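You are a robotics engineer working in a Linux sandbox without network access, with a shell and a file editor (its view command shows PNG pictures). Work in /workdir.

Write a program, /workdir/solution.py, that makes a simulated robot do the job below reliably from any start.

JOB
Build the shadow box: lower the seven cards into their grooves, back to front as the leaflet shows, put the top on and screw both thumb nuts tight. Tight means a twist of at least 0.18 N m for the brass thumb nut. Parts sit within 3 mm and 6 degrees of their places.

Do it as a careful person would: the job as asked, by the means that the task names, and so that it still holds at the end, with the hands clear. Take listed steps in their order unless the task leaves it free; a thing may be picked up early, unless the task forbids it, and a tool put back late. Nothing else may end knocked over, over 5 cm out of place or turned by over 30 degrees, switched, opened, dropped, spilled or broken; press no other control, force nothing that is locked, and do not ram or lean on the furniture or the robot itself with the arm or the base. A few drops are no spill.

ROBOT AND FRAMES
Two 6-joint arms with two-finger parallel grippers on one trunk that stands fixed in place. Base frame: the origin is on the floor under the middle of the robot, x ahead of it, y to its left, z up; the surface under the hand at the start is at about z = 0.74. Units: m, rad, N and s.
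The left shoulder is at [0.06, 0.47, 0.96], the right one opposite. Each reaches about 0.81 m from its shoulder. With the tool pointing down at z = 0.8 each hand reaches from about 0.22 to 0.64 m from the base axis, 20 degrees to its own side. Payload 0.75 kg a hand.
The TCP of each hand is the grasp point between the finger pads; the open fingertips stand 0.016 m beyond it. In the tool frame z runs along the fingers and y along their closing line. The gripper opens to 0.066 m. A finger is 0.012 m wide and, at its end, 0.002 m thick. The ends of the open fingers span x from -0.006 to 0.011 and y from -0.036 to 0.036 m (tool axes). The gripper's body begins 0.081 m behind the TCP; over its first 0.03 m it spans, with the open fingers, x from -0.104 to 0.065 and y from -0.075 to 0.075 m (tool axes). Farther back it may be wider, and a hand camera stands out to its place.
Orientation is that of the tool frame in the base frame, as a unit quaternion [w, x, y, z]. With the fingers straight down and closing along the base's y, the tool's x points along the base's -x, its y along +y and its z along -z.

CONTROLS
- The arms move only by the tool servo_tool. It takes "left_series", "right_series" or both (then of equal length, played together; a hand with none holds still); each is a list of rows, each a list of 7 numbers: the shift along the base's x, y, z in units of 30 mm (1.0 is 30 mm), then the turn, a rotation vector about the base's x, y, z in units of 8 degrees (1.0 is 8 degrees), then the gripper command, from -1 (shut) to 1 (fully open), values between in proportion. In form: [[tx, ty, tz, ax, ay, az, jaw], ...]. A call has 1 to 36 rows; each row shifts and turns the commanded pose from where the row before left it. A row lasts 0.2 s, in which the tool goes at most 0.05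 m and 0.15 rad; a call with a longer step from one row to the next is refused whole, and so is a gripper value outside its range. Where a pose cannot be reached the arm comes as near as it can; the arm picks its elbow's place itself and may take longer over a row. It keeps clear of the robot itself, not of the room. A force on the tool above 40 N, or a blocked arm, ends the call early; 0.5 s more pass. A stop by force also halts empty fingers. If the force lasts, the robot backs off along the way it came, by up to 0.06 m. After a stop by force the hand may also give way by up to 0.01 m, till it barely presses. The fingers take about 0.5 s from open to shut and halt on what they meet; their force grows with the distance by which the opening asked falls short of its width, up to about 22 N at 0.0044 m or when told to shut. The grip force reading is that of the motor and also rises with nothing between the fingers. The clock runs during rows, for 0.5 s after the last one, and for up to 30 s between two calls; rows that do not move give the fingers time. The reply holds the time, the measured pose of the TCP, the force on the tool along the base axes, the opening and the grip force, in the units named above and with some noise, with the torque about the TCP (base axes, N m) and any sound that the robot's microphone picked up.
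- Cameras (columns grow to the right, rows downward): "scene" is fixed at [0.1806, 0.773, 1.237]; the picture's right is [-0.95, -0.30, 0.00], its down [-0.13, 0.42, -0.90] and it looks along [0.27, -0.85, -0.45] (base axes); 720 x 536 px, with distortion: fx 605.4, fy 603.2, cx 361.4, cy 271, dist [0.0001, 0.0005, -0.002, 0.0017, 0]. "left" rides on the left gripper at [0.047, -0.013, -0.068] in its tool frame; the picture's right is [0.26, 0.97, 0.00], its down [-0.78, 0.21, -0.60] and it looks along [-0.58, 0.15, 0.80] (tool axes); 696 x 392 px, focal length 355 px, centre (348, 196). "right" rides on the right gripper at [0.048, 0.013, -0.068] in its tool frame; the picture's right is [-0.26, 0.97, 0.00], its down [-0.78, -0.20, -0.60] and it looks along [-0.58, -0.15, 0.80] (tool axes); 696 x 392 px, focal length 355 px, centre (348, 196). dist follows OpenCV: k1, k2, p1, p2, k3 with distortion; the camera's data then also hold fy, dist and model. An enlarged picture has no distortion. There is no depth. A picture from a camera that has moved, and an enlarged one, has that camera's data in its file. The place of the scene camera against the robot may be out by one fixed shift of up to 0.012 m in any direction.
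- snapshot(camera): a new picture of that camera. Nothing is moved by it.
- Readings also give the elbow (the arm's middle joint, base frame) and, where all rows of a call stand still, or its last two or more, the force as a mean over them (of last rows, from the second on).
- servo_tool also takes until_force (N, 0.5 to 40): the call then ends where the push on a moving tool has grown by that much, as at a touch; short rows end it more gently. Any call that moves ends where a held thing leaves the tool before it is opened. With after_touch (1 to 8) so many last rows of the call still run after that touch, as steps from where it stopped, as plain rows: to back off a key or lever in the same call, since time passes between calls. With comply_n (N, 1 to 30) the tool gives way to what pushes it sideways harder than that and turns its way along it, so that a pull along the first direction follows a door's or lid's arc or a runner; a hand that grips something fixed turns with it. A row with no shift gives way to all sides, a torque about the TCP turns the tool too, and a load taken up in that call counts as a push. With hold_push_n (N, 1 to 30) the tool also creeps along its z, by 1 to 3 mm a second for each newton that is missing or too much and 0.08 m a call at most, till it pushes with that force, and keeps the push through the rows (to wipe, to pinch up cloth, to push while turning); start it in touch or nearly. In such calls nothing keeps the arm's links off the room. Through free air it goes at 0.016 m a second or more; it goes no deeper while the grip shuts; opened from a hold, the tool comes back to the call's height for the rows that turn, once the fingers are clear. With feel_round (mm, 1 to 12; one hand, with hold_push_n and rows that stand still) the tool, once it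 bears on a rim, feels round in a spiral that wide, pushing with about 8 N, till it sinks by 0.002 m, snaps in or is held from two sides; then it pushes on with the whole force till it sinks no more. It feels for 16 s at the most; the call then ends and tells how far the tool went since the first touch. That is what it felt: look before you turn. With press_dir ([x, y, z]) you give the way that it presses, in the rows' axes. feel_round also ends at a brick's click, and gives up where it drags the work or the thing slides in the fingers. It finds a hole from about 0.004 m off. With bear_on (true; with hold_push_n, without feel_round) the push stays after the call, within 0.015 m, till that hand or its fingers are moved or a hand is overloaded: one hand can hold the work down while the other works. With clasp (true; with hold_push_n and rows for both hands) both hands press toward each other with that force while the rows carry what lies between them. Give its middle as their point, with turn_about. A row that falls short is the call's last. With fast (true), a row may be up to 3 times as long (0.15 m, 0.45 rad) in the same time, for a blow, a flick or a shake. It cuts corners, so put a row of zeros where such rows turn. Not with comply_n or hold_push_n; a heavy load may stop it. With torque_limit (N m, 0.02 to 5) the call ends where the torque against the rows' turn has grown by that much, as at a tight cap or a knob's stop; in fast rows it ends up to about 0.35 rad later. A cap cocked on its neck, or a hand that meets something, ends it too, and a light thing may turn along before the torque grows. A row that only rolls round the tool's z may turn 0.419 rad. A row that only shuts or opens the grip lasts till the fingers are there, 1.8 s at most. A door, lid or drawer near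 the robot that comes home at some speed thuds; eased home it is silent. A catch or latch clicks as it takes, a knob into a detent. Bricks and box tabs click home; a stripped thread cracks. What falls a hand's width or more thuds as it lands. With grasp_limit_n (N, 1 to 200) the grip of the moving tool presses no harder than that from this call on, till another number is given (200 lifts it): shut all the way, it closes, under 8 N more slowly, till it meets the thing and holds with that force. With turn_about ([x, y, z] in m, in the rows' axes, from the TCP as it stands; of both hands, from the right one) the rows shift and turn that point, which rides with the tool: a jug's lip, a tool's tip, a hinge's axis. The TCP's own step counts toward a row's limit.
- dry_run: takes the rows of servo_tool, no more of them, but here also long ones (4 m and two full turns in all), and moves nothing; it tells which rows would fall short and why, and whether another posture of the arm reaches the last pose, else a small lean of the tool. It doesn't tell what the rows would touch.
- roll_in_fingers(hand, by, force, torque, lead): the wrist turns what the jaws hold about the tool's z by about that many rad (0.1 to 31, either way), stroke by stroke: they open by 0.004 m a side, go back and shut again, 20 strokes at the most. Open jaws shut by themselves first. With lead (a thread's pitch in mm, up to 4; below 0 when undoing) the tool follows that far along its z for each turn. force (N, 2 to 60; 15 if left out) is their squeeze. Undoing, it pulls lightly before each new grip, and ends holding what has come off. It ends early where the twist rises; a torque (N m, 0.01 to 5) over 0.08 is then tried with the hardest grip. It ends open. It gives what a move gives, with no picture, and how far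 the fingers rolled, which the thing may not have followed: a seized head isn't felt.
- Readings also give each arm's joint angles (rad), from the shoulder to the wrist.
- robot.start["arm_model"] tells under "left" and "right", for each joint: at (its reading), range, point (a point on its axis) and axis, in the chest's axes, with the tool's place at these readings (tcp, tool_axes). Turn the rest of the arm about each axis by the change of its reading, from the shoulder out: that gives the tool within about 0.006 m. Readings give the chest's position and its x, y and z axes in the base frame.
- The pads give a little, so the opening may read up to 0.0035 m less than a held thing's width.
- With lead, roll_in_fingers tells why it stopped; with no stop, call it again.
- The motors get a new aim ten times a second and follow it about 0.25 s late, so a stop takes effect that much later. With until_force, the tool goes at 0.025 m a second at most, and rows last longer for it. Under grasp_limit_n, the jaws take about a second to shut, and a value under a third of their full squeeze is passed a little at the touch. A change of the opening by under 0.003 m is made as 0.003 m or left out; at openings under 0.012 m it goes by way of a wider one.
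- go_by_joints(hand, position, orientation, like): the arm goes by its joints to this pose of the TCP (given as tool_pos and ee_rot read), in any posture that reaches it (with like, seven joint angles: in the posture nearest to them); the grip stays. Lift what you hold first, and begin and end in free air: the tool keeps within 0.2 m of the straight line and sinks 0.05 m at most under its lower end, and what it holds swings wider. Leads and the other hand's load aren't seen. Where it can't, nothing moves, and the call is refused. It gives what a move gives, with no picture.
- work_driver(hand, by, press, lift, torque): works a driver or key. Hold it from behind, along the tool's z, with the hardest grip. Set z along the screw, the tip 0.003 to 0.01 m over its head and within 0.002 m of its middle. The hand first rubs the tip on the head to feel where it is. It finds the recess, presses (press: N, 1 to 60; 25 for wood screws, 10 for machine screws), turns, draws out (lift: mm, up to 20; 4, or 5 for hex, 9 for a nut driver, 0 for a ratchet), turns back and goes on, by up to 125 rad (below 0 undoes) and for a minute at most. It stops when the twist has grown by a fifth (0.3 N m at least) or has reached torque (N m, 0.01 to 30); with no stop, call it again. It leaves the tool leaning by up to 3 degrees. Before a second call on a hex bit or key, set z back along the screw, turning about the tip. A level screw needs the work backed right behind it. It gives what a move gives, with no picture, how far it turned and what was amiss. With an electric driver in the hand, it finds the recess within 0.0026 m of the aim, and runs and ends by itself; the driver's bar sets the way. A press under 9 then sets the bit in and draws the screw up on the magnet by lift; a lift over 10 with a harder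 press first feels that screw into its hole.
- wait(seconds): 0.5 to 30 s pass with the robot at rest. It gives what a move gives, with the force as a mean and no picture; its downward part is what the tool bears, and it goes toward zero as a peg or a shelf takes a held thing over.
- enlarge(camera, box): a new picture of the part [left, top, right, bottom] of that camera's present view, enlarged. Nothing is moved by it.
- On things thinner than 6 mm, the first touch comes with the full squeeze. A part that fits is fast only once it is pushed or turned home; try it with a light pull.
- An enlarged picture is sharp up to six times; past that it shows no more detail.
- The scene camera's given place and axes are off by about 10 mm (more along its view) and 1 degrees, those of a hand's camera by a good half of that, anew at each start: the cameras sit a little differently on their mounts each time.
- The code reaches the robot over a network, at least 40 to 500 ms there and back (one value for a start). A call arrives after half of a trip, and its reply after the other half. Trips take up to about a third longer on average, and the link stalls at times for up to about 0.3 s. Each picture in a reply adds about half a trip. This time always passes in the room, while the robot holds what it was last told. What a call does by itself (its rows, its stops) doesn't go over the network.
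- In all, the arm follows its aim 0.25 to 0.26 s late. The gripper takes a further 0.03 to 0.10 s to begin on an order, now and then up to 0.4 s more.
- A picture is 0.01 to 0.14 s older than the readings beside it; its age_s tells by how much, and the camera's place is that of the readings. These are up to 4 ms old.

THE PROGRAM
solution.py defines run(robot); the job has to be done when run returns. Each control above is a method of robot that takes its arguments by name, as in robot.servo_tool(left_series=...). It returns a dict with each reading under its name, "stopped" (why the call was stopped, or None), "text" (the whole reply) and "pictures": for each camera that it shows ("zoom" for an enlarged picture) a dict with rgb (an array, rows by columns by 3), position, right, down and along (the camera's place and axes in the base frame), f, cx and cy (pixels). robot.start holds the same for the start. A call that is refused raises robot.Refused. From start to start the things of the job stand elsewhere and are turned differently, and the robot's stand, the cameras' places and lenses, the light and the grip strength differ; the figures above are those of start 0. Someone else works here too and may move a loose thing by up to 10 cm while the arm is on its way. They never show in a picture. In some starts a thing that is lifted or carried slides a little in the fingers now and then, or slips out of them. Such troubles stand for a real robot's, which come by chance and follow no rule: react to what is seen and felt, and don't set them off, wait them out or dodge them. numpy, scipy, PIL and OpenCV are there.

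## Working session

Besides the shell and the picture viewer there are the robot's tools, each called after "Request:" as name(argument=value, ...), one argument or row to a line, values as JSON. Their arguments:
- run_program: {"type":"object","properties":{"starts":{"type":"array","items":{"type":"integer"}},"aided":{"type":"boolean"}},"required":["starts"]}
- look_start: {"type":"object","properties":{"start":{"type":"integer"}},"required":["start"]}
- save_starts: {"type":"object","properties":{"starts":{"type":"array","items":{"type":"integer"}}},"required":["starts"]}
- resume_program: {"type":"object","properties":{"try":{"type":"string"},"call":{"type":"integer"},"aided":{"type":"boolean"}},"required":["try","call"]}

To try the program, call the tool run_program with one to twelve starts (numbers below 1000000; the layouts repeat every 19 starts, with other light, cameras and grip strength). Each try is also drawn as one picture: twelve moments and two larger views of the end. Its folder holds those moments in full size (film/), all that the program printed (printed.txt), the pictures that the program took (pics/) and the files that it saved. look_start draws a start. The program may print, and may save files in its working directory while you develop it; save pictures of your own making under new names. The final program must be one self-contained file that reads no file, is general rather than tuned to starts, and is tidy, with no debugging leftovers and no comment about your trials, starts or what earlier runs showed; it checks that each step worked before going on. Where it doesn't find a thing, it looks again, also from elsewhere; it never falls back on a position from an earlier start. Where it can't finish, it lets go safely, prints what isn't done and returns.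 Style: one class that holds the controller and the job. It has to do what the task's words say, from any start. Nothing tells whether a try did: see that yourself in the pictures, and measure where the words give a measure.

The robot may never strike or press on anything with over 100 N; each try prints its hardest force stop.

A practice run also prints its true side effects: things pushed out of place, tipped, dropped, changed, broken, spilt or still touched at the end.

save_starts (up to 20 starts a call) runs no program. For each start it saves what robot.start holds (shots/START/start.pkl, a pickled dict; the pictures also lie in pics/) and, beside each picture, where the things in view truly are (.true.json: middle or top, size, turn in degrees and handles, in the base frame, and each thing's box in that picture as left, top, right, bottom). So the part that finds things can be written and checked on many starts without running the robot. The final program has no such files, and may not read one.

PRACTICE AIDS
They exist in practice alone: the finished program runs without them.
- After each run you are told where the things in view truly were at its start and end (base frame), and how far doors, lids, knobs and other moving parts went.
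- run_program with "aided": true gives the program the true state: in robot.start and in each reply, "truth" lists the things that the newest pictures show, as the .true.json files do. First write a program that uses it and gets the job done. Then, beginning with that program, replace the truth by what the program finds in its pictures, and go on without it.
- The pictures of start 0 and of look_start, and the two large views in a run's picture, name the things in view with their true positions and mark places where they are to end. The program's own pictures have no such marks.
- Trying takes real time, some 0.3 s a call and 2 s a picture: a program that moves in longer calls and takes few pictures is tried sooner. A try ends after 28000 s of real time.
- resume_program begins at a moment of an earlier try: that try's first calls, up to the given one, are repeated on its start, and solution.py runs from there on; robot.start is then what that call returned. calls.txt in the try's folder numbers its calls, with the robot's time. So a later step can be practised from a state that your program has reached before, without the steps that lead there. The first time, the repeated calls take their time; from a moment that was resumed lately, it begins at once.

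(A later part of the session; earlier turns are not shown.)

```bash
cd /workdir && for d in runs/046_start*; do echo "== $d"; grep -E "RESULT|TROUBLE|INDUCED|tip" $d/log.txt | cut -c1-200 | head -20; done
```

```text
== runs/046_start220
219 361.2 INDUCED
222 364.9 RESULT [0. 0. 1.] [ 436.19 -398.3   752.54] TRUTH [([0.435, -0.4, 0.751], 0, 90.0)]
222 364.9 tip -30 45 [-75.    31.88   8.54] [ 75.    45.3  -12.14]
225 374.2 INDUCED END
225 374.2 TROUBLE putting the left nut on the nut is not at the fingers
239 392.0 RESULT [0. 0. 1.] [ 462.7  -336.66  752.76] TRUTH [([0.462, -0.339, 0.751], 0, 88.0)]
242 395.2 RESULT [0. 0. 1.] [ 506.61 -398.01  752.37] TRUTH [([0.505, -0.4, 0.751], 0, 90.0)]
247 402.3 RESULT [0. 0. 1.] [ 462.83 -336.88  752.93] TRUTH [([0.462, -0.339, 0.751], 0, 88.0)]
250 405.9 RESULT [0. 0. 1.] [ 506.22 -398.1   752.35] TRUTH [([0.505, -0.4, 0.751], 0, 90.0)]
255 412.0 RESULT [-0. -0.  1.] [ 462.93 -337.09  752.72] TRUTH [([0.462, -0.339, 0.751], 0, 88.0)]
258 414.7 RESULT [-0.  0.  1.] [ 506.86 -398.23  752.49] TRUTH [([0.505, -0.4, 0.751], 0, 90.0)]
263 421.1 RESULT [0. 0. 1.] [ 462.89 -336.42  752.82] TRUTH [([0.462, -0.339, 0.751], 0, 88.0)]
266 425.0 RESULT [ 0. -0.  1.] [ 506.23 -398.34  752.43] TRUTH [([0.505, -0.4, 0.751], 0, 90.0)]
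271 432.1 RESULT [ 0. -0.  1.] [ 463.4  -336.79  752.34] TRUTH [([0.462, -0.339, 0.751], 0, 88.0)]
274 436.5 RESULT [0. 0. 1.] [ 506.24 -398.14  752.29] TRUTH [([0.505, -0.4, 0.751], 0, 90.0)]
277 441.5 RESULT [0. 0. 1.] [ 463.03 -338.27  752.84] TRUTH [([0.462, -0.339, 0.751], 0, 88.0)]
280 446.5 RESULT [-0.  0.  1.] [ 505.83 -398.52  752.83] TRUTH [([0.505, -0.4, 0.751], 0, 90.0)]
287 458.1 RESULT [0. 0. 1.] [ 506.4  -398.41  752.74] TRUTH [([0.505, -0.4, 0.751], 0, 90.0)]
290 461.0 RESULT [0. 0. 1.] [ 506.57 -398.07  752.56] TRUTH [([0.505, -0.4, 0.751], 0, 90.0)]
315 499.0 RESULT [0. 0. 1.] [ 462.41 -336.73  752.95] TRUTH [([0.462, -0.339, 0.751], 0, 88.0)]
== runs/046_start221
207 376.1 INDUCED
210 380.3 RESULT [-0.  0.  1.] [ 554.22 -299.77  753.27] TRUTH [([0.555, -0.3, 0.751], 0, 90.0)]
210 380.3 tip -30 45 [-60.    28.58  16.5 ] [-30.   -23.45 -40.62]
223 406.0 INDUCED END
223 406.0 TROUBLE putting the left nut on it has slipped out of the fingers
237 425.1 RESULT [-0.  0.  1.] [ 564.73 -292.87  753.58] TRUTH [([0.565, -0.293, 0.751], 0, 97.0)]
264 469.5 RESULT [-0.  0.  1.] [ 484.43 -300.03  753.84] TRUTH [([0.485, -0.3, 0.751], 0, 90.0)]
267 472.9 RESULT [-0.  0.  1.] [ 484.81 -299.23  753.5 ] TRUTH [([0.485, -0.3, 0.751], 0, 90.0)]
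520 895.2 TROUBLE putting the box back the hand has no room to take it
528 907.0 TROUBLE putting the box back the hand has no room to take it
536 916.9 TROUBLE putting the box back the hand has no room to take it
544 926.9 TROUBLE putting the box back the hand has no room to take it
552 936.8 TROUBLE putting the box back the hand has no room to take it
== runs/046_start222
223 447.0 INDUCED
226 451.7 RESULT [-0.  0.  1.] [ 437.93 -284.62  751.97] TRUTH [([0.439, -0.284, 0.751], 0, -98.0)]
226 451.7 tip -30 45 [-60.    28.58  16.5 ] [-30.   -23.45 -40.62]
243 492.0 RESULT [-0.86  0.51  0.  ] [ 439.55 -280.38  754.24] TRUTH [([0.442, -0.28, 0.757], 90, -121.0)]
243 492.0 tip 0 45 [-30.34   0.     0.  ] [-30.   -22.5  -38.97]
245 497.9 INDUCED END
245 497.9 TROUBLE putting the left nut on the nut is not at the fingers
259 519.3 RESULT [-0.  0.  1.] [ 496.87 -280.73  751.83] TRUTH [([0.498, -0.28, 0.751], 0, 155.0)]
262 523.7 RESULT [-0.  0.  1.] [ 496.29 -281.43  751.51] TRUTH [([0.498, -0.28, 0.751], 0, 155.0)]
294 582.3 RESULT [-0.86  0.51  0.  ] [ 438.98 -281.2   753.72] TRUTH [([0.442, -0.28, 0.757], 90, -121.0)]
297 586.2 RESULT [-0.86  0.51  0.  ] [ 439.69 -280.5   754.18] TRUTH [([0.442, -0.28, 0.757], 90, -121.0)]
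297 586.2 tip 0 45 [149.66   0.     0.  ] [-30.   -22.5  -38.97]
312 625.9 RESULT [-0.  0.  1.] [ 489.77 -277.49  751.91] TRUTH [([0.491, -0.277, 0.751], 0, 128.0)]
== runs/046_start223
217 353.3 INDUCED
220 357.0 RESULT [-0.  0.  1.] [ 587.23 -353.77  752.19] TRUTH [([0.585, -0.356, 0.751], 0, 146.0)]
220 357.0 tip -30 45 [-75.    31.88   8.54] [-45.   -33.16 -33.16]
235 388.7 RESULT [-0.7   0.72  0.  ] [ 581.7  -357.65  754.64] TRUTH [([0.58, -0.361, 0.757], 90, -136.0)]
235 388.7 tip 0 45 [-45.94   0.     0.  ] [-45.   -31.82 -31.82]
237 393.4 INDUCED END
237 393.4 TROUBLE putting the left nut on the nut is not at the fingers
251 410.7 RESULT [-0.  0.  1.] [ 537.28 -348.05  752.33] TRUTH [([0.535, -0.35, 0.751], 0, 90.0)]
254 413.4 RESULT [-0.  0.  1.] [ 537.69 -347.61  752.46] TRUTH [([0.535, -0.35, 0.751], 0, 90.0)]
276 444.4 RESULT [-0.7   0.72 -0.  ] [ 582.04 -357.39  755.44] TRUTH [([0.58, -0.361, 0.757], 90, -136.0)]
279 446.8 RESULT [-0.7   0.72 -0.  ] [ 581.92 -357.55  754.63] TRUTH [([0.58, -0.361, 0.757], 90, -136.0)]
279 446.8 tip 0 45 [134.06   0.     0.  ] [-30.   -22.5  -38.97]
296 482.1 RESULT [-0.  0.  1.] [ 529.06 -343.1   752.3 ] TRUTH [([0.527, -0.345, 0.751], 0, -8.0)]
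299 484.9 RESULT [-0.  0.  1.] [ 529.31 -343.17  752.51] TRUTH [([0.527, -0.345, 0.751], 0, -8.0)]
535 839.8 TROUBLE putting the box back the hand has no room to take it
543 848.9 TROUBLE putting the box back the hand has no room to take it
551 857.2 TROUBLE putting the box back the hand has no room to take it
559 865.5 TROUBLE putting the box back the hand has no room to take it
567 873.9 TROUBLE putting the box back the hand has no room to take it
== runs/046_start224
205 332.9 INDUCED
208 336.5 RESULT [-0.  0.  1.] [ 607.08 -351.7   752.31] TRUTH [([0.605, -0.35, 0.751], 0, 90.0)]
208 336.5 tip -30 45 [-90.  33.  -0.] [-30.   -23.45 -40.62]
225 371.1 RESULT [-0.87  0.5   0.  ] [ 605.43 -356.56  754.52] TRUTH [([0.604, -0.356, 0.757], 90, 60.0)]
225 371.1 INDUCED END
228 373.4 RESULT [-0.  0.  1.] [ 537.3 -351.9  752.4] TRUTH [([0.535, -0.35, 0.751], 0, 90.0)]
231 376.2 RESULT [-0.  0.  1.] [ 537.65 -351.75  752.68] TRUTH [([0.535, -0.35, 0.751], 0, 90.0)]
233 381.4 TROUBLE putting the left nut on the nut is not at the fingers
247 397.6 RESULT [-0.87  0.5   0.  ] [ 605.06 -356.09  755.68] TRUTH [([0.604, -0.356, 0.757], 90, 60.0)]
250 400.3 RESULT [-0.87  0.5   0.  ] [ 605.24 -356.4   754.61] TRUTH [([0.604, -0.356, 0.757], 90, 60.0)]
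250 400.3 tip 15 -30 [-29.84  -7.46 -13.01] [-75.    28.98   7.76]
267 433.8 RESULT [-0.  0.  1.] [ 606.67 -364.38  752.33] TRUTH [([0.604, -0.362, 0.751], 0, 82.0)]
304 484.4 RESULT [-0. -0.  1.] [ 451.84 -311.57  752.64] TRUTH [([0.449, -0.31, 0.751], 0, 78.0)]
307 487.2 RESULT [-0.  0.  1.] [ 451.87 -311.04  752.83] TRUTH [([0.449, -0.31, 0.751], 0, 78.0)]
521 817.3 TROUBLE putting the box back the hand has no room to take it
529 828.2 TROUBLE putting the box back the hand has no room to take it
537 836.3 TROUBLE putting the box back the hand has no room to take it
545 844.3 TROUBLE putting the box back the hand has no room to take it
553 852.4 TROUBLE putting the box back the hand has no room to take it
== runs/046_start225
215 421.9 TROUBLE putting the top on it has slipped out of the fingers
253 492.6 INDUCED
256 497.2 RESULT [0. 0. 1.] [ 532.65 -298.64  751.4 ] TRUTH [([0.535, -0.3, 0.751], 0, 90.0)]
256 497.2 tip -30 45 [-60.    28.58  16.5 ] [-30.   -23.45 -40.62]
274 536.1 RESULT [-0.86  0.5   0.01] [ 530.95 -298.1   754.49] TRUTH [([0.535, -0.3, 0.757], 90, 59.0)]
274 536.1 INDUCED END
277 539.4 RESULT [0. 0. 1.] [ 610.69 -293.27  751.31] TRUTH [([0.613, -0.295, 0.751], 0, 72.0)]
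280 543.5 RESULT [0. 0. 1.] [ 610.72 -293.6   751.22] TRUTH [([0.613, -0.295, 0.751], 0, 72.0)]
300 578.4 RESULT [-0.86  0.5   0.  ] [ 530.88 -299.07  753.78] TRUTH [([0.535, -0.3, 0.757], 90, 59.0)]
303 582.1 RESULT [-0.87  0.5   0.  ] [ 531.14 -297.92  754.12] TRUTH [([0.535, -0.3, 0.757], 90, 59.0)]
303 582.1 tip 0 45 [149.88   0.     0.  ] [-30.   -22.5  -38.97]
319 621.1 RESULT [0. 0. 1.] [ 601.5  -290.81  751.28] TRUTH [([0.604, -0.292, 0.751], 0, -53.0)]
322 624.8 RESULT [0. 0. 1.] [ 601.5  -291.04  751.37] TRUTH [([0.604, -0.292, 0.751], 0, -53.0)]
559 1057.5 TROUBLE putting the box back the hand has no room to take it
567 1068.8 TROUBLE putting the box back the hand has no room to take it
575 1079.6 TROUBLE putting the box back the hand has no room to take it
583 1090.1 TROUBLE putting the box back the hand has no room to take it
591 1100.7 TROUBLE putting the box back the hand has no room to take it
== runs/046_start226
221 356.3 RESULT [-0.  0.  1.] [ 429.28 -408.46  752.4 ] TRUTH [([0.428, -0.412, 0.751], 0, 4.0)]
231 375.1 INDUCED
234 381.0 TROUBLE putting the left nut on it has slipped out of the fingers
249 398.3 RESULT [-0. -0.  1.] [ 433.97 -321.82  752.53] TRUTH [([0.433, -0.326, 0.751], 0, 21.0)]
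252 401.2 RESULT [-0.  0.  1.] [ 494.59 -410.68  752.12] TRUTH [([0.493, -0.414, 0.751], 0, -142.0)]
257 407.3 RESULT [-0.  0.  1.] [ 494.98 -409.74  752.43] TRUTH [([0.493, -0.414, 0.751], 0, -142.0)]
284 445.9 RESULT [-0. -0.  1.] [ 433.45 -321.71  752.82] TRUTH [([0.433, -0.326, 0.751], 0, 21.0)]
287 448.7 RESULT [-0.  0.  1.] [ 433.67 -321.96  752.36] TRUTH [([0.433, -0.326, 0.751], 0, 21.0)]
478 746.9 TROUBLE putting the box back the hand has no room to take it
486 757.2 TROUBLE putting the box back the hand has no room to take it
494 766.0 TROUBLE putting the box back the hand has no room to take it
502 774.6 TROUBLE putting the box back the hand has no room to take it
510 783.4 TROUBLE putting the box back the hand has no room to take it
== runs/046_start227
194 356.9 RESULT [0. 0. 1.] [ 456.57 -301.69  752.22] TRUTH [([0.455, -0.3, 0.751], 0, 90.0)]
205 382.0 INDUCED
208 387.9 TROUBLE putting the left nut on it has slipped out of the fingers
223 408.8 RESULT [-0.  0.  1.] [ 386.84 -301.88  752.19] TRUTH [([0.385, -0.3, 0.751], 0, 90.0)]
226 412.4 RESULT [0. 0. 1.] [ 387.13 -301.36  752.36] TRUTH [([0.385, -0.3, 0.751], 0, 90.0)]
248 454.6 RESULT [-0. -0. -1.] [ 454.88 -198.5   748.7 ] TRUTH [([0.453, -0.196, 0.751], 180, 173.0)]
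251 458.1 RESULT [ 0.01 -0.   -1.  ] [ 455.24 -198.47  747.99] TRUTH [([0.453, -0.196, 0.751], 180, 173.0)]
251 458.1 tip 0 0 [0. 0. 0.] [-15.   0.   0.]
268 488.2 RESULT [-0. -0. -1.] [ 454.43 -300.41  752.33] TRUTH [([0.455, -0.299, 0.751], 180, 158.0)]
271 491.6 RESULT [ 0.01 -0.   -1.  ] [ 457.22 -301.29  747.67] TRUTH [([0.455, -0.299, 0.751], 180, 158.0)]
271 491.6 tip -30 45 [-60.    25.98  15.  ] [-30.   -22.5  -38.97]
287 524.7 RESULT [ 0.87 -0.49 -0.  ] [ 453.65 -305.32  754.77] TRUTH [([0.45, -0.302, 0.757], 90, -119.0)]
287 524.7 tip 0 45 [-29.06   0.     0.  ] [-30.   -22.5  -38.97]
303 554.5 RESULT [0. 0. 1.] [ 449.85 -297.99  752.04] TRUTH [([0.448, -0.296, 0.751], 0, -53.0)]
== runs/046_start228
226 370.3 RESULT [-0.  0.  1.] [ 487.84 -331.22  754.41] TRUTH [([0.495, -0.331, 0.751], 0, 154.0)]
229 373.4 RESULT [-0.  0.  1.] [ 547.95 -351.23  754.25] TRUTH [([0.555, -0.35, 0.751], 0, 90.0)]
234 379.5 RESULT [-0.  0.  1.] [ 487.65 -331.71  754.34] TRUTH [([0.495, -0.331, 0.751], 0, 154.0)]
243 399.1 INDUCED
246 404.7 TROUBLE putting the left nut on it has slipped out of the fingers
260 420.5 RESULT [-0.  0.  1.] [ 547.81 -351.37  754.25] TRUTH [([0.555, -0.35, 0.751], 0, 90.0)]
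263 423.2 RESULT [-0.  0.  1.] [ 547.56 -350.89  754.25] TRUTH [([0.555, -0.35, 0.751], 0, 90.0)]
297 469.1 RESULT [-0.  0.  1.] [593.05 -90.26 754.19] TRUTH [([0.599, -0.089, 0.751], 0, -24.0)]
300 472.3 RESULT [-0.  0.  1.] [591.87 -89.27 754.11] TRUTH [([0.599, -0.089, 0.751], 0, -24.0)]
498 792.0 TROUBLE putting the box back the hand has no room to take it
506 802.0 TROUBLE putting the box back the hand has no room to take it
514 810.7 TROUBLE putting the box back the hand has no room to take it
522 819.3 TROUBLE putting the box back the hand has no room to take it
530 828.1 TROUBLE putting the box back the hand has no room to take it
== runs/046_start229
222 377.4 RESULT [0. 0. 1.] [ 540.92 -301.63  751.7 ] TRUTH [([0.535, -0.3, 0.751], 0, 90.0)]
232 399.1 INDUCED
235 405.8 TROUBLE putting the left nut on it has slipped out of the fingers
250 425.1 RESULT [-0.  0.  1.] [ 548.87 -197.36  752.3 ] TRUTH [([0.543, -0.196, 0.751], 0, 142.0)]
253 428.6 RESULT [-0.  0.  1.] [ 549.1  -197.31  751.86] TRUTH [([0.543, -0.196, 0.751], 0, 142.0)]
275 462.7 RESULT [-0. -0.  1.] [ 611.74 -301.94  751.76] TRUTH [([0.605, -0.3, 0.751], 0, 90.0)]
278 466.0 RESULT [0. 0. 1.] [ 610.75 -302.08  751.55] TRUTH [([0.605, -0.3, 0.751], 0, 90.0)]
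518 838.5 TROUBLE putting the box back the hand has no room to take it
526 849.0 TROUBLE putting the box back the hand has no room to take it
534 857.9 TROUBLE putting the box back the hand has no room to take it
542 866.8 TROUBLE putting the box back the hand has no room to take it
550 875.7 TROUBLE putting the box back the hand has no room to take it
== runs/046_start230
217 354.3 RESULT [0. 0. 1.] [ 550.59 -302.67  752.39] TRUTH [([0.555, -0.3, 0.751], 0, 90.0)]
229 377.2 INDUCED
232 383.1 TROUBLE putting the left nut on it has slipped out of the fingers
247 401.7 RESULT [0. 0. 1.] [ 473.53 -322.36  752.7 ] TRUTH [([0.478, -0.32, 0.751], 0, 27.0)]
250 404.8 RESULT [0. 0. 1.] [ 473.84 -321.71  752.7 ] TRUTH [([0.478, -0.32, 0.751], 0, 27.0)]
272 438.7 RESULT [-0. -0. -1.] [ 554.16 -204.8   749.02] TRUTH [([0.558, -0.203, 0.751], 180, -158.0)]
275 441.9 RESULT [ 0.  0. -1.] [ 554.36 -205.72  748.35] TRUTH [([0.558, -0.203, 0.751], 180, -158.0)]
275 441.9 tip 0 0 [0. 0. 0.] [-15.   0.   0.]
294 471.2 RESULT [ 0. -0. -1.] [ 551.2  -302.79  749.08] TRUTH [([0.555, -0.3, 0.751], 180, -172.0)]
297 474.2 RESULT [ 0. -0. -1.] [ 551.31 -302.54  748.46] TRUTH [([0.555, -0.3, 0.751], 180, -172.0)]
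297 474.2 tip -30 45 [-60.    25.98  15.  ] [-30.   -22.5  -38.97]
311 501.8 RESULT [ 0.87 -0.5  -0.  ] [ 555.41 -302.97  755.05] TRUTH [([0.557, -0.299, 0.757], 90, -120.0)]
311 501.8 tip 0 45 [-29.96   0.     0.  ] [-30.   -22.5  -38.97]
327 528.9 RESULT [0. 0. 1.] [ 541.47 -295.65  752.61] TRUTH [([0.546, -0.293, 0.751], 0, -97.0)]
541 862.4 TROUBLE putting the box back the hand has no room to take it
549 871.6 TROUBLE putting the box back the hand has no room to take it
557 880.2 TROUBLE putting the box back the hand has no room to take it
565 888.8 TROUBLE putting the box back the hand has no room to take it
573 897.3 TROUBLE putting the box back the hand has no room to take it
== runs/046_start231
213 357.2 RESULT [-0.  0.  1.] [ 489.07 -293.91  753.74] TRUTH [([0.485, -0.3, 0.751], 0, 90.0)]
216 360.1 RESULT [-0.  0.  1.] [ 542.15 -301.54  753.78] TRUTH [([0.537, -0.308, 0.751], 0, 68.0)]
221 367.0 RESULT [-0.  0.  1.] [ 489.02 -293.97  753.74] TRUTH [([0.485, -0.3, 0.751], 0, 90.0)]
231 389.5 INDUCED
234 395.9 TROUBLE putting the left nut on it has slipped out of the fingers
248 411.9 RESULT [-0.  0.  1.] [ 541.87 -301.78  753.78] TRUTH [([0.537, -0.308, 0.751], 0, 68.0)]
251 415.2 RESULT [-0.  0.  1.] [ 541.34 -301.43  753.59] TRUTH [([0.537, -0.308, 0.751], 0, 68.0)]
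274 448.8 RESULT [ 0.01  0.   -1.  ] [ 497.67 -236.42  750.28] TRUTH [([0.494, -0.243, 0.751], 180, 18.0)]
277 451.6 RESULT [ 0. -0. -1.] [ 496.82 -236.9   751.84] TRUTH [([0.494, -0.243, 0.751], 180, 18.0)]
277 451.6 tip -30 45 [-60.    25.98  15.  ] [-30.   -22.5  -38.97]
291 479.8 RESULT [ 0.87 -0.49 -0.  ] [ 487.62 -294.14  756.22] TRUTH [([0.481, -0.299, 0.757], 90, 60.0)]
294 482.5 RESULT [ 0.87 -0.49 -0.  ] [ 488.18 -293.59  756.4 ] TRUTH [([0.481, -0.299, 0.757], 90, 60.0)]
294 482.5 tip 0 45 [-29.66   0.     0.  ] [-30.   -22.5  -38.97]
310 510.1 RESULT [-0.  0.  1.] [ 482.09 -288.26  753.79] TRUTH [([0.478, -0.294, 0.751], 0, 82.0)]
517 857.7 TROUBLE putting the box back the hand has no room to take it
525 868.0 TROUBLE putting the box back the hand has no room to take it
533 876.8 TROUBLE putting the box back the hand has no room to take it
541 885.7 TROUBLE putting the box back the hand has no room to take it
549 894.8 TROUBLE putting the box back the hand has no room to take it
```

```bash
cd /workdir && cat src/a_geometry.py src/b_models.py src/c_fit.py
```

```text
"""Build the shadow box: seven cards into their grooves, the top on, both thumb nuts tight.

Every part is found by its colour and then measured by fitting an outline model to the edges in a
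hand camera's picture. The arms' joint offsets are calibrated on the frame. While one hand sets a
part in, the other one watches it and the frame together.
"""
from itertools import product

import cv2
import numpy as np
from numpy.linalg import inv, norm
from scipy.optimize import least_squares
from scipy.spatial.transform import Rotation

MM = 0.001
DEG = np.pi / 180
SIDE = {"left": 1, "right": -1}
OTHER = {"left": "right", "right": "left"}
DOWN = np.diag([-1.0, 1.0, -1.0])
JOINTS = [0, 1, 3, 4, 5, 6]
OPEN, ROUND_OPENING = 0.066, 0.042
REACH = 0.592
CELL = 3
ALL_ROUND = np.arange(0, 360, 15) * DEG
FINGERTIP, PALM = np.array([[3.8, 0, 16], [0, 0, -100]]) * MM

# The cards from back to front, as the leaflet shows them.
CARDS = ["yellow", "pink", "purple", "blue", "teal", "green", "black"]
GROOVES = dict(zip(CARDS, np.linspace(27, -27, 7) * MM))
CARD_HEIGHT, HOLDER_HEIGHT, STUD_Y = 84 * MM, 16 * MM, 67 * MM

# A card's lower corners, and the frame's studs, which are also the top's holes.
CORNERS, STUDS = (np.array([[0, y, 0], [0, -y, 0]]) for y in (59 * MM, STUD_Y))

# How far the fingers reach down over a card, the top's knob and a nut, and the middle of a nut's rim.
PINCH = 14 * MM
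KNOB, NUT_GRIP, NUT_MIDDLE = np.array([[0, 0, 7.5], [0, 0, 1.8], [0, 0, 8.4]]) * MM

# Where a part is tried, one place after the other, round the place at which it is seen to belong.
SEARCH = np.array([(0, 0), (0, 0), (0, -1), (0, 1), (1, 0), (-1, 0), (1, -1), (-1, 1), (1, 1), (-1, -1)]) * 1.3 * MM

# Where a missing part is looked for, to either side of the frame's first place, and at which azimuth.
LOOKOUTS = [(0, 0.32, 0), (0, 0.16, 0), (-0.15, 0.3, 0), (-0.15, 0.1, 0), (0.04, 0.06, 70), (0.12, 0.3, 0), (0, 0.45, 0)]

# Heights over the frame's foot.
GROOVE_FOOT, WALL_TOP, NUT_SEAT, THREAD_TOP, STUD_TOP = np.array([10, 95, 100.6, 105.7, 116]) * MM

# Twists as the wrist reads them, with its own friction: the least that proves 0.18 N m, and the one aimed at.
TIGHT, FIRM = 0.235, 0.3

# How far a fit may shift and turn a thing whose place is known roughly, or fairly well.
ROUGH, FAIR = [0.02] * 3 + [0.1] * 3, [0.01] * 3 + [0.1] * 3

# Ranges of hue, saturation and brightness, with the tray's floor as white.
PAINTS = {"yellow": ((37, 60), (0.58, 1), (0.25, 2)), "pink": ((315, 352), (0.22, 0.7), (0.35, 2)),
          "purple": ((252, 290), (0.3, 1), (0.15, 2)), "blue": ((208, 242), (0.42, 1), (0.15, 2)),
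          "teal": ((165, 200), (0.4, 1), (0.15, 2)), "green": ((90, 145), (0.33, 1), (0.12, 2)),
          "black": ((0, 360), (0, 0.35), (0, 0.3)), "oak": ((20, 34.5), (0.37, 0.72), (0.15, 1.1)),
          "brass": ((32, 54), (0.62, 1), (0.2, 2)), "tray": ((0, 360), (0, 0.14), (0.5, 2))}


class Trouble(Exception):
    """A step could not be done."""


# Poses are 4 x 4 matrices.

def rotmat(vector):
    return cv2.Rodrigues(np.array(vector, float))[0]


def rotvec(matrix):
    return Rotation.from_matrix(matrix).as_rotvec()


def pose(place=(0, 0, 0), axes=np.eye(3)):
    result = np.eye(4)
    result[:3, :3], result[:3, 3] = axes, place
    return result


def shift(x=0, y=0, z=0):
    return pose((x, y, z))


def level(place, yaw):
    return pose(place, rotmat([0, 0, yaw]))


def yaw_of(T):
    return np.arctan2(T[1, 0] - T[0, 1], T[0, 0] + T[1, 1])


def twist(step):
    return pose(step[:3], rotmat(step[3:]))


def pivot(point, turn):
    return pose(point) @ pose(axes=rotmat(turn)) @ pose(-point)


def untwist(T):
    return np.r_[T[:3, 3], rotvec(T[:3, :3])]


def apply(T, points):
    return np.asarray(points) @ T[:3, :3].T + T[:3, 3]


def unit(vectors):
    return vectors / np.maximum(norm(vectors, axis=-1, keepdims=True), 1e-12)


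def tool_pose(place, yaw, lean=(0, 0)):
    """The tool pointing down, turned by yaw and then leant about the x and y axes."""
    return pose(place, rotmat([*lean, 0]) @ rotmat([0, 0, yaw]) @ DOWN)


def tool_angles(T):
    """Yaw and lean of a tool pose."""
    axis = np.cross([0, 0, -1], T[:3, 2])
    lean = unit(axis) * np.arctan2(norm(axis), -T[2, 2])
    return np.r_[yaw_of(rotmat(-lean) @ T[:3, :3] @ DOWN), lean[:2]]


def between(start, end, pace):
    """Poses along the straight way from start to end, one for each row."""
    a, b = (np.r_[T[:3, 3], tool_angles(T)] for T in (start, end))
    turn = abs(b[3] - a[3]) + norm(b[4:] - a[4:])
    count = int(max(norm(b[:3] - a[:3]) / pace, turn / min(0.12, 5 * pace))) + 1
    return [tool_pose(v[:3], v[3], v[4:]) for v in np.linspace(a, b, count + 1)[1:]]


def forward(arm, angles):
    """The tool's pose and its Jacobian."""
    T, axes, points = np.eye(4), [], []
    for axis, point, angle in zip(arm["axes"], arm["points"], angles - arm["zero"]):
        axes.append(T[:3, :3] @ axis)
        points.append(apply(T, point))
        turn = rotmat(axis * angle)
        T = T @ pose(point - turn @ point, turn)
    T = T @ arm["tool"]
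    return T, np.hstack([np.cross(axes, T[:3, 3] - points), axes]).T


def inverse(arm, goal, angles):
    """The joint angles next to the given ones that put the tool at goal."""
    for _ in range(40):
        T, J = forward(arm, angles)
        error = np.r_[goal[:3, 3] - T[:3, 3], rotvec(goal[:3, :3] @ T[:3, :3].T)]
        if np.abs(error).max() < 1e-5:
            break
        step = np.linalg.solve(J.T @ J + 1e-5 * np.eye(6), J.T @ error)
        angles = angles + step / max(1, np.abs(step).max() / 0.3)
    return angles
# A model is a set of convex solids with their edges. Sizes are given in mm.

def loft(low, high, fine=False):
    """The solid between two polygons. The edges of a fine one are fitted only from close by."""
    low, high = np.array(low, float) * MM, np.array(high, float) * MM
    n = len(low)
    k = np.arange(n)
    after = np.roll(k, -1)
    caps = [np.cross(p[1] - p[0], p[2] - p[1]) for p in (low, high)]
    normals = unit(np.vstack([np.cross(low[after] - low, high - low)] + caps))
    anchors = np.vstack([low, low[0], high[0]])
    corners = np.vstack([low, high])
    normals *= np.sign(((anchors - corners.mean(0)) * normals).sum(1))[:, None]
    return dict(corners=corners, planes=np.c_[normals, (normals * anchors).sum(1)],
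                a=np.vstack([low, low, high]), b=np.vstack([high, low[after], high[after]]),
                n1=normals[np.r_[k, k, k]], n2=normals[np.r_[np.roll(k, 1), [n] * n, [n + 1] * n]],
                fine=np.full(3 * n, fine))


def rectangle(x, y, z):
    return [(x[0], y[0], z), (x[1], y[0], z), (x[1], y[1], z), (x[0], y[1], z)]


def block(x, y, z, fine=False):
    return loft(rectangle(x, y, z[0]), rectangle(x, y, z[1]), fine)


def cone(x, y, z, radii, fine=False, sides=16):
    a = np.arange(sides) * 2 * np.pi / sides
    return loft(*[np.c_[x + r * np.cos(a), y + r * np.sin(a), np.full(sides, h)] for r, h in zip(radii, z)], fine)


def with_edges(solid, count):
    """The solid with only so many of its edges."""
    return {**solid, **{key: solid[key][:count] for key in ("a", "b", "n1", "n2", "fine")}}


def model(solids, creases=True):
    result = {key: np.concatenate([s[key] for s in solids]) for key in ("a", "b", "n1", "n2", "fine", "planes")}
    result["crease"] = ((result["n1"] * result["n2"]).sum(1) < 0.8) & creases
    result["hulls"] = [s["corners"] for s in solids]
    result["first"] = np.cumsum([0] + [len(s["planes"]) for s in solids[:-1]])
    return result


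def frame_solids():
    """Origin on the tray under the middle of the base, x toward the back."""
    inside, rail = (-60, 60), (-39.1, -34.3)
    solids = [block((-47.3, 47), (-82, 82), (3.6, 10)), block((34.6, 38.7), inside, (10, 94.8)),
              block(rail, inside, (89.7, 94.8)), block(rail, inside, (10, 17.1), True)]
    for s in (1, -1):
        wall = [(60, 10), (74, 10), (74, 95), (62, 95), (60, 88.6)]
        solids += [loft(*[[(x, s * y, z) for y, z in wall] for x in (-39.1, 38.3)]),
                   block(rail, (s * 54.6, s * 60), (17.1, 89.7), True),
                   cone(0, s * 67, (95, 114.9), (2.3, 2.3), sides=12),
                   cone(0, s * 67, (114.9, 116.6), (2.3, 1), True, 12)]
        rib = [(-3, 10), (3, 10), (3, 88.6), (1, 95), (-1, 95), (-3, 88.6)]
        for middle in np.arange(8) * 9 - 31.5:
            solids.append(loft(*[[(middle + x, s * y, z) for x, z in rib] for y in (54.5, 62)], True))
    return solids


def top_solids(x=0, y=0, z=0):
    return ([block((x - 43.2, x + 43.2), (y - 80, y + 80), (z, z + 5.7)), cone(x, y, (z + 9, z + 22.2), (10.7, 10.7), True)]
            + [cone(x, y + hole, (z + 4.7, z + 5.7), (3.25, 3.25), True, 12) for hole in (-67, 67)])


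def card_solid(x=0, z=0):
    """Origin in the middle of the lower edge, x through the card."""
    outline = [(-56.8, 0), (56.8, 0), (59, 7), (59, 84), (-59, 84), (-59, 7)]
    return loft(*[[(x + face, y, z + height) for y, height in outline] for face in (-1.2, 1.2)])


def finger_model(opening, whole=False):
    """Both fingers in the tool's frame: the outlines of their ends, or all the room that they take."""
    x, y, z = ((-25, 23), (6, 33), -50) if whole else ((-13.9, 16.15), (3.55, 17.15), -20)
    half, solids = opening / MM / 2, []
    for s in (1, -1):
        end = rectangle((-1.2, 8.8), s * (half + np.array([0.1, 1.75])), 16)
        solids.append(with_edges(loft(end, rectangle(x, s * (half + np.array(y)), z)), 8))
    return model(solids, creases=False)


def gap(shape, other, T):
    """About the least distance between two models; T is the other one's pose in the first one's frame."""
    distances = []
    for solids, edges, place in ((shape, other, T), (other, shape, inv(T))):
        points = apply(place, np.linspace(edges["a"], edges["b"], 20).reshape(-1, 3))
        beyond = points @ solids["planes"][:, :3].T - solids["planes"][:, 3]
        distances.append(np.maximum.reduceat(beyond, solids["first"], axis=1).min())
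    return min(distances)


FRAME, TOP, CARD = model(frame_solids()), model(top_solids()), model([card_solid()], creases=False)
BULK = model([block((-48, 48), (-83, 83), (0, 120))])
HOLDER = model([block((-10, 10), (-38, 38), (0, HOLDER_HEIGHT / MM))])
GRIPPER = model([block((-104, 65), (-75, 75), (-130, -81)), block((-25, 65), (-45, 45), (-81, -55))])
NUT = model([cone(0, 0, (3.8, 13), (12.85, 12.85), sides=24), cone(0, 0, (-0.2, 3.8), (7.1, 7.1), True)]
            + [cone(0, 0, (z, z + 1), (2.8, 2.8), True, 12) for z in (-0.2, 12)])

# A nut turned over about its middle, and the ways in which a fallen one can lie.
OVERTURNED = pivot(NUT_MIDDLE, [np.pi, 0, 0])
FALLEN = [level([0, 0, height * MM], yaw) @ pivot(NUT_MIDDLE, [0, tilt * DEG, 0])
          for tilt, height, yaws in ((35, 2, ALL_ROUND), (90, 4, ALL_ROUND), (180, -3.8, [0])) for yaw in yaws]
# Fitting models to pictures. T is the pose of the model in the camera's frame.

def project(pic, points):
    return pic["f"] * points[..., :2] / np.maximum(points[..., 2:], 1e-3) + [pic["cx"], pic["cy"]]


def hidden(shape, eye, points, margin):
    """Which of the points the shape, grown by margin, hides from the eye."""
    normals, distance = shape["planes"][:, :3], shape["planes"][:, 3] + margin
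    slope = (eye - points) @ normals.T
    t = (distance - points @ normals.T) / np.where(np.abs(slope) < 1e-12, 1e-12, slope)
    enter = np.maximum.reduceat(np.where(slope < 0, t, 0), shape["first"], axis=1)
    leave = np.minimum.reduceat(np.where(slope >= 0, t, 1), shape["first"], axis=1)
    return (np.maximum(enter, 0) < np.minimum(leave, 1)).any(1)


def edge_points(pic, shape, T, spacing, fine=True, blockers=()):
    """Points on the edges in view, with their pixels and the edges' outward normals in the picture."""
    eye = inv(T)[:3, 3]
    a, b = shape["a"], shape["b"]
    front1, front2 = (((eye - a) * shape[n]).sum(1) > 0 for n in ("n1", "n2"))
    edges = np.flatnonzero(((front1 != front2) | (front1 & shape["crease"])) & (fine | ~shape["fine"]))
    along = project(pic, apply(T, b[edges])) - project(pic, apply(T, a[edges]))
    length = norm(along, axis=1)
    count = np.clip(np.round(length / spacing), length > 2, 150).astype(int)
    owner = np.repeat(np.arange(len(edges)), count)
    t = (np.arange(len(owner)) - (np.cumsum(count) - count)[owner] + 0.5) / count[owner]
    points = a[edges][owner] + t[:, None] * (b - a)[edges][owner]
    seen = apply(T, points)
    pixels = project(pic, seen)
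    size = np.array(pic["clear"].shape[::-1])
    keep = (seen[:, 2] > 0.02) & ((pixels > 4) & (pixels < size - 4)).all(1)
    keep[keep] = pic["clear"][tuple(pixels[keep, ::-1].astype(int).T)]
    keep[keep] = ~hidden(shape, eye, points[keep], -0.25 * MM)
    for other, place in blockers:
        back = inv(place)
        keep[keep] = ~hidden(other, back[:3, 3], apply(back, seen[keep]), 0.5 * MM)
    normals = (unit(along)[:, ::-1] * [-1, 1])[owner]
    outward = project(pic, apply(T, points + MM * (shape["n1"] + shape["n2"])[edges][owner])) - pixels
    normals[(normals * outward).sum(1) < 0] *= -1
    return points[keep], pixels[keep], normals[keep]


def sample(image, pixels):
    return cv2.remap(image, np.float32(pixels), None, cv2.INTER_LINEAR, borderMode=cv2.BORDER_REPLICATE)


def nearby_edges(pic, pixels, normals, reach):
    """Offsets and strengths of the three strongest edges along each normal; with paint, only where it ends."""
    steps = np.arange(-reach - 2, reach + 2.01, 0.5)
    profile = 0
    for aside in (-2, 0, 2):
        at = (pixels + aside * normals[:, ::-1] * [1, -1])[:, None] + steps[:, None] * normals[:, None]
        profile += sample(pic["tone"], at) / 3
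    slope = np.sqrt(((profile[:, 2:] - profile[:, :-2]) ** 2).mean(2))
    middle = slope[:, 1:-1]
    contrast = middle / (profile[:, 2:-2].mean(2) + 25)
    peaks = np.where((middle > slope[:, :-2]) & (middle >= slope[:, 2:]) & (contrast > 0.012), contrast, 0)
    if "paint" in pic:
        inner, outer = (sample(pic["paint"], pixels[:, None] + (steps[2:-2, None] + d) * normals[:, None])
                        for d in (-2.5, 2.5))
        peaks *= inner - outer > 0.3
    k = np.argsort(-peaks, axis=1)[:, :3]
    strength = np.take_along_axis(peaks, k, 1)
    strength[strength < 0.25 * strength[:, :1]] = 0
    a, b, c = (np.take_along_axis(slope, k + i, 1) for i in range(3))
    offsets = steps[k + 2] + 0.25 * (a - c) / np.minimum(a - 2 * b + c, -1e-9)
    return np.where(strength > 0, offsets, 1e3), strength


def refine(pic, shape, T, spread, blockers=(), reaches=(8, 5, 3, 2)):
    """Pull the model onto the nearest edges; spread is how far it may shift and turn in its own axes.

    Returns the pose, the share of its edges that were found, and the fit's information matrix.
    """
    start, prior = inv(T), np.diag(np.array(spread, float) ** -2)
    for reach in reaches:
        points, pixels, normals = edge_points(pic, shape, T, 6, reach < 4, blockers)
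        if len(points) < 10:
            return T, 0, prior
        offsets, strength = nearby_edges(pic, pixels, normals, reach)
        targets = (pixels * normals).sum(1)[:, None] + offsets
        for width in np.linspace(reach, max(reach / 2, 1.3), 4):
            seen = apply(T, points)
            misses = targets - (project(pic, seen) * normals).sum(1)[:, None]
            weights = np.minimum(strength / 0.05, 1) * np.maximum(1 - (misses / width) ** 2, 0) ** 2
            best = np.arange(len(points)), weights.argmax(1)
            miss, weight = misses[best], weights[best]
            depth = seen[:, 2:]
            pull = pic["f"] / depth * np.c_[normals, -(normals * seen[:, :2] / depth).sum(1)] @ T[:3, :3]
            J = np.c_[pull, np.cross(points, pull)] / width
            information = J.T @ (J * weight[:, None]) + prior
            T = T @ twist(np.linalg.solve(information, J.T @ (weight * miss) / width - prior @ untwist(start @ T)))
    return T, weight.mean(), information


def edge_maps(pic):
    """For twelve directions, a coarse map of how well the picture's edges agree with it."""
    if "maps" not in pic:
        tone = pic["paint"] if "paint" in pic else np.log(pic["tone"] + 25)
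        gx, gy = (np.atleast_3d(cv2.Sobel(tone, cv2.CV_32F, *d, scale=1 / 8)) for d in ((1, 0), (0, 1)))
        xx, yy, xy = (cv2.blur(v.mean(2), (3, 3)) for v in (gx * gx, gy * gy, gx * gy))
        size = np.hypot(xx - yy, 2 * xy) + 1e-9
        strong = np.minimum(np.sqrt(size) / 0.03, 1)
        pic["maps"] = []
        for angle in np.arange(12, dtype=np.float32) * np.float32(np.pi / 6):
            agree = strong * np.maximum(((xx - yy) * np.cos(angle) + 2 * xy * np.sin(angle)) / size, 0) ** 4
            agree = cv2.GaussianBlur(cv2.dilate(agree, np.ones((CELL + 1, CELL + 1))), (0, 0), CELL / 2)[::CELL, ::CELL]
            pic["maps"].append(agree - 0.6 * cv2.GaussianBlur(agree, (0, 0), 6))
    return pic["maps"]


def fit(pic, shape, guesses, radius, spread, blockers=(), slide=False, reaches=(8, 5, 3, 2), likeliest=4):
    """Move each guess over the picture by up to radius pixels and refine the likeliest ones.

    A guess is moved by turning it about the camera or, with slide, by shifting it.
    """
    n = int(radius / CELL) + 1
    maps = [np.pad(m, n + 1) for m in edge_maps(pic)]
    found = []
    for T in guesses:
        points, pixels, normals = edge_points(pic, shape, T, 3 * CELL, False, blockers)
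        if len(points) < 10:
            continue
        directions = np.round(np.arctan2(normals[:, 1], normals[:, 0]) / np.pi * 12).astype(int) % 12
        cells = np.round(pixels / CELL).astype(int) + 1
        votes = sum(maps[d][v:v + 2 * n + 1, u:u + 2 * n + 1] for (u, v), d in zip(cells, directions))
        move = (np.array(np.unravel_index(votes.argmax(), votes.shape))[::-1] - n) * CELL
        ray = np.r_[pixels.mean(0) - [pic["cx"], pic["cy"]], pic["f"]]
        if slide:
            moved = shift(*move / pic["f"] / np.mean(1 / apply(T, points)[:, 2]))
        else:
            moved = pose(axes=rotmat(np.cross(unit(ray), unit(ray + [*move, 0]))))
        found.append((votes.max() / len(points), moved @ T))
    found.sort(key=lambda item: -item[0])
    fits = [refine(pic, shape, T, spread, blockers, reaches) for _, T in found[:likeliest]]
    return max(fits, key=lambda item: item[1], default=(None, 0, None))


def fit_held(pic, shape, T, slips, *arguments, **options):
    """Fit a held thing at T and, unless that matches well, also after each of the slips that it may have made."""
    found = fit(pic, shape, [T], *arguments, **options)
    if found[1] < 0.85:
        slipped = fit(pic, shape, [T @ slip for slip in slips], *arguments, likeliest=13, **options)
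        found = max(found, slipped, key=lambda item: item[1])
    return found[:2]


def soften(image):
    return cv2.GaussianBlur(np.float32(image), (0, 0), 0.8)


def variant(pic, **changes):
    return {**{key: value for key, value in pic.items() if key != "maps"}, **changes}


def painted(pic, colour):
    """The picture with a map of where it has that colour."""
    low, high = np.float32(PAINTS[colour]).T.copy()
    hsv = cv2.cvtColor(pic["tone"] / pic["white"], cv2.COLOR_RGB2HSV)
    return variant(pic, paint=soften((cv2.inRange(hsv, low, high) > 0) & pic["clear"]))


def silhouette(pic, shape, T, grow=0):
    mask = np.zeros(pic["rgb"].shape[:2], np.uint8)
    for hull in shape["hulls"]:
        corners = apply(T, hull)
        if corners[:, 2].min() > 0.002:
            cv2.fillConvexPoly(mask, cv2.convexHull(np.int32(project(pic, corners) * 8)), 1, shift=3)
    return cv2.dilate(mask, np.ones((2 * grow + 1, 2 * grow + 1))) > 0


def painted_share(pic, shape, T):
    """How much of the shape has the picture's paint, where a share of two thirds counts as all."""
    inside = pic["paint"][silhouette(pic, shape, T) & pic["clear"]]
    return min(1.5 * inside.mean(), 1) if inside.size else 0
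```

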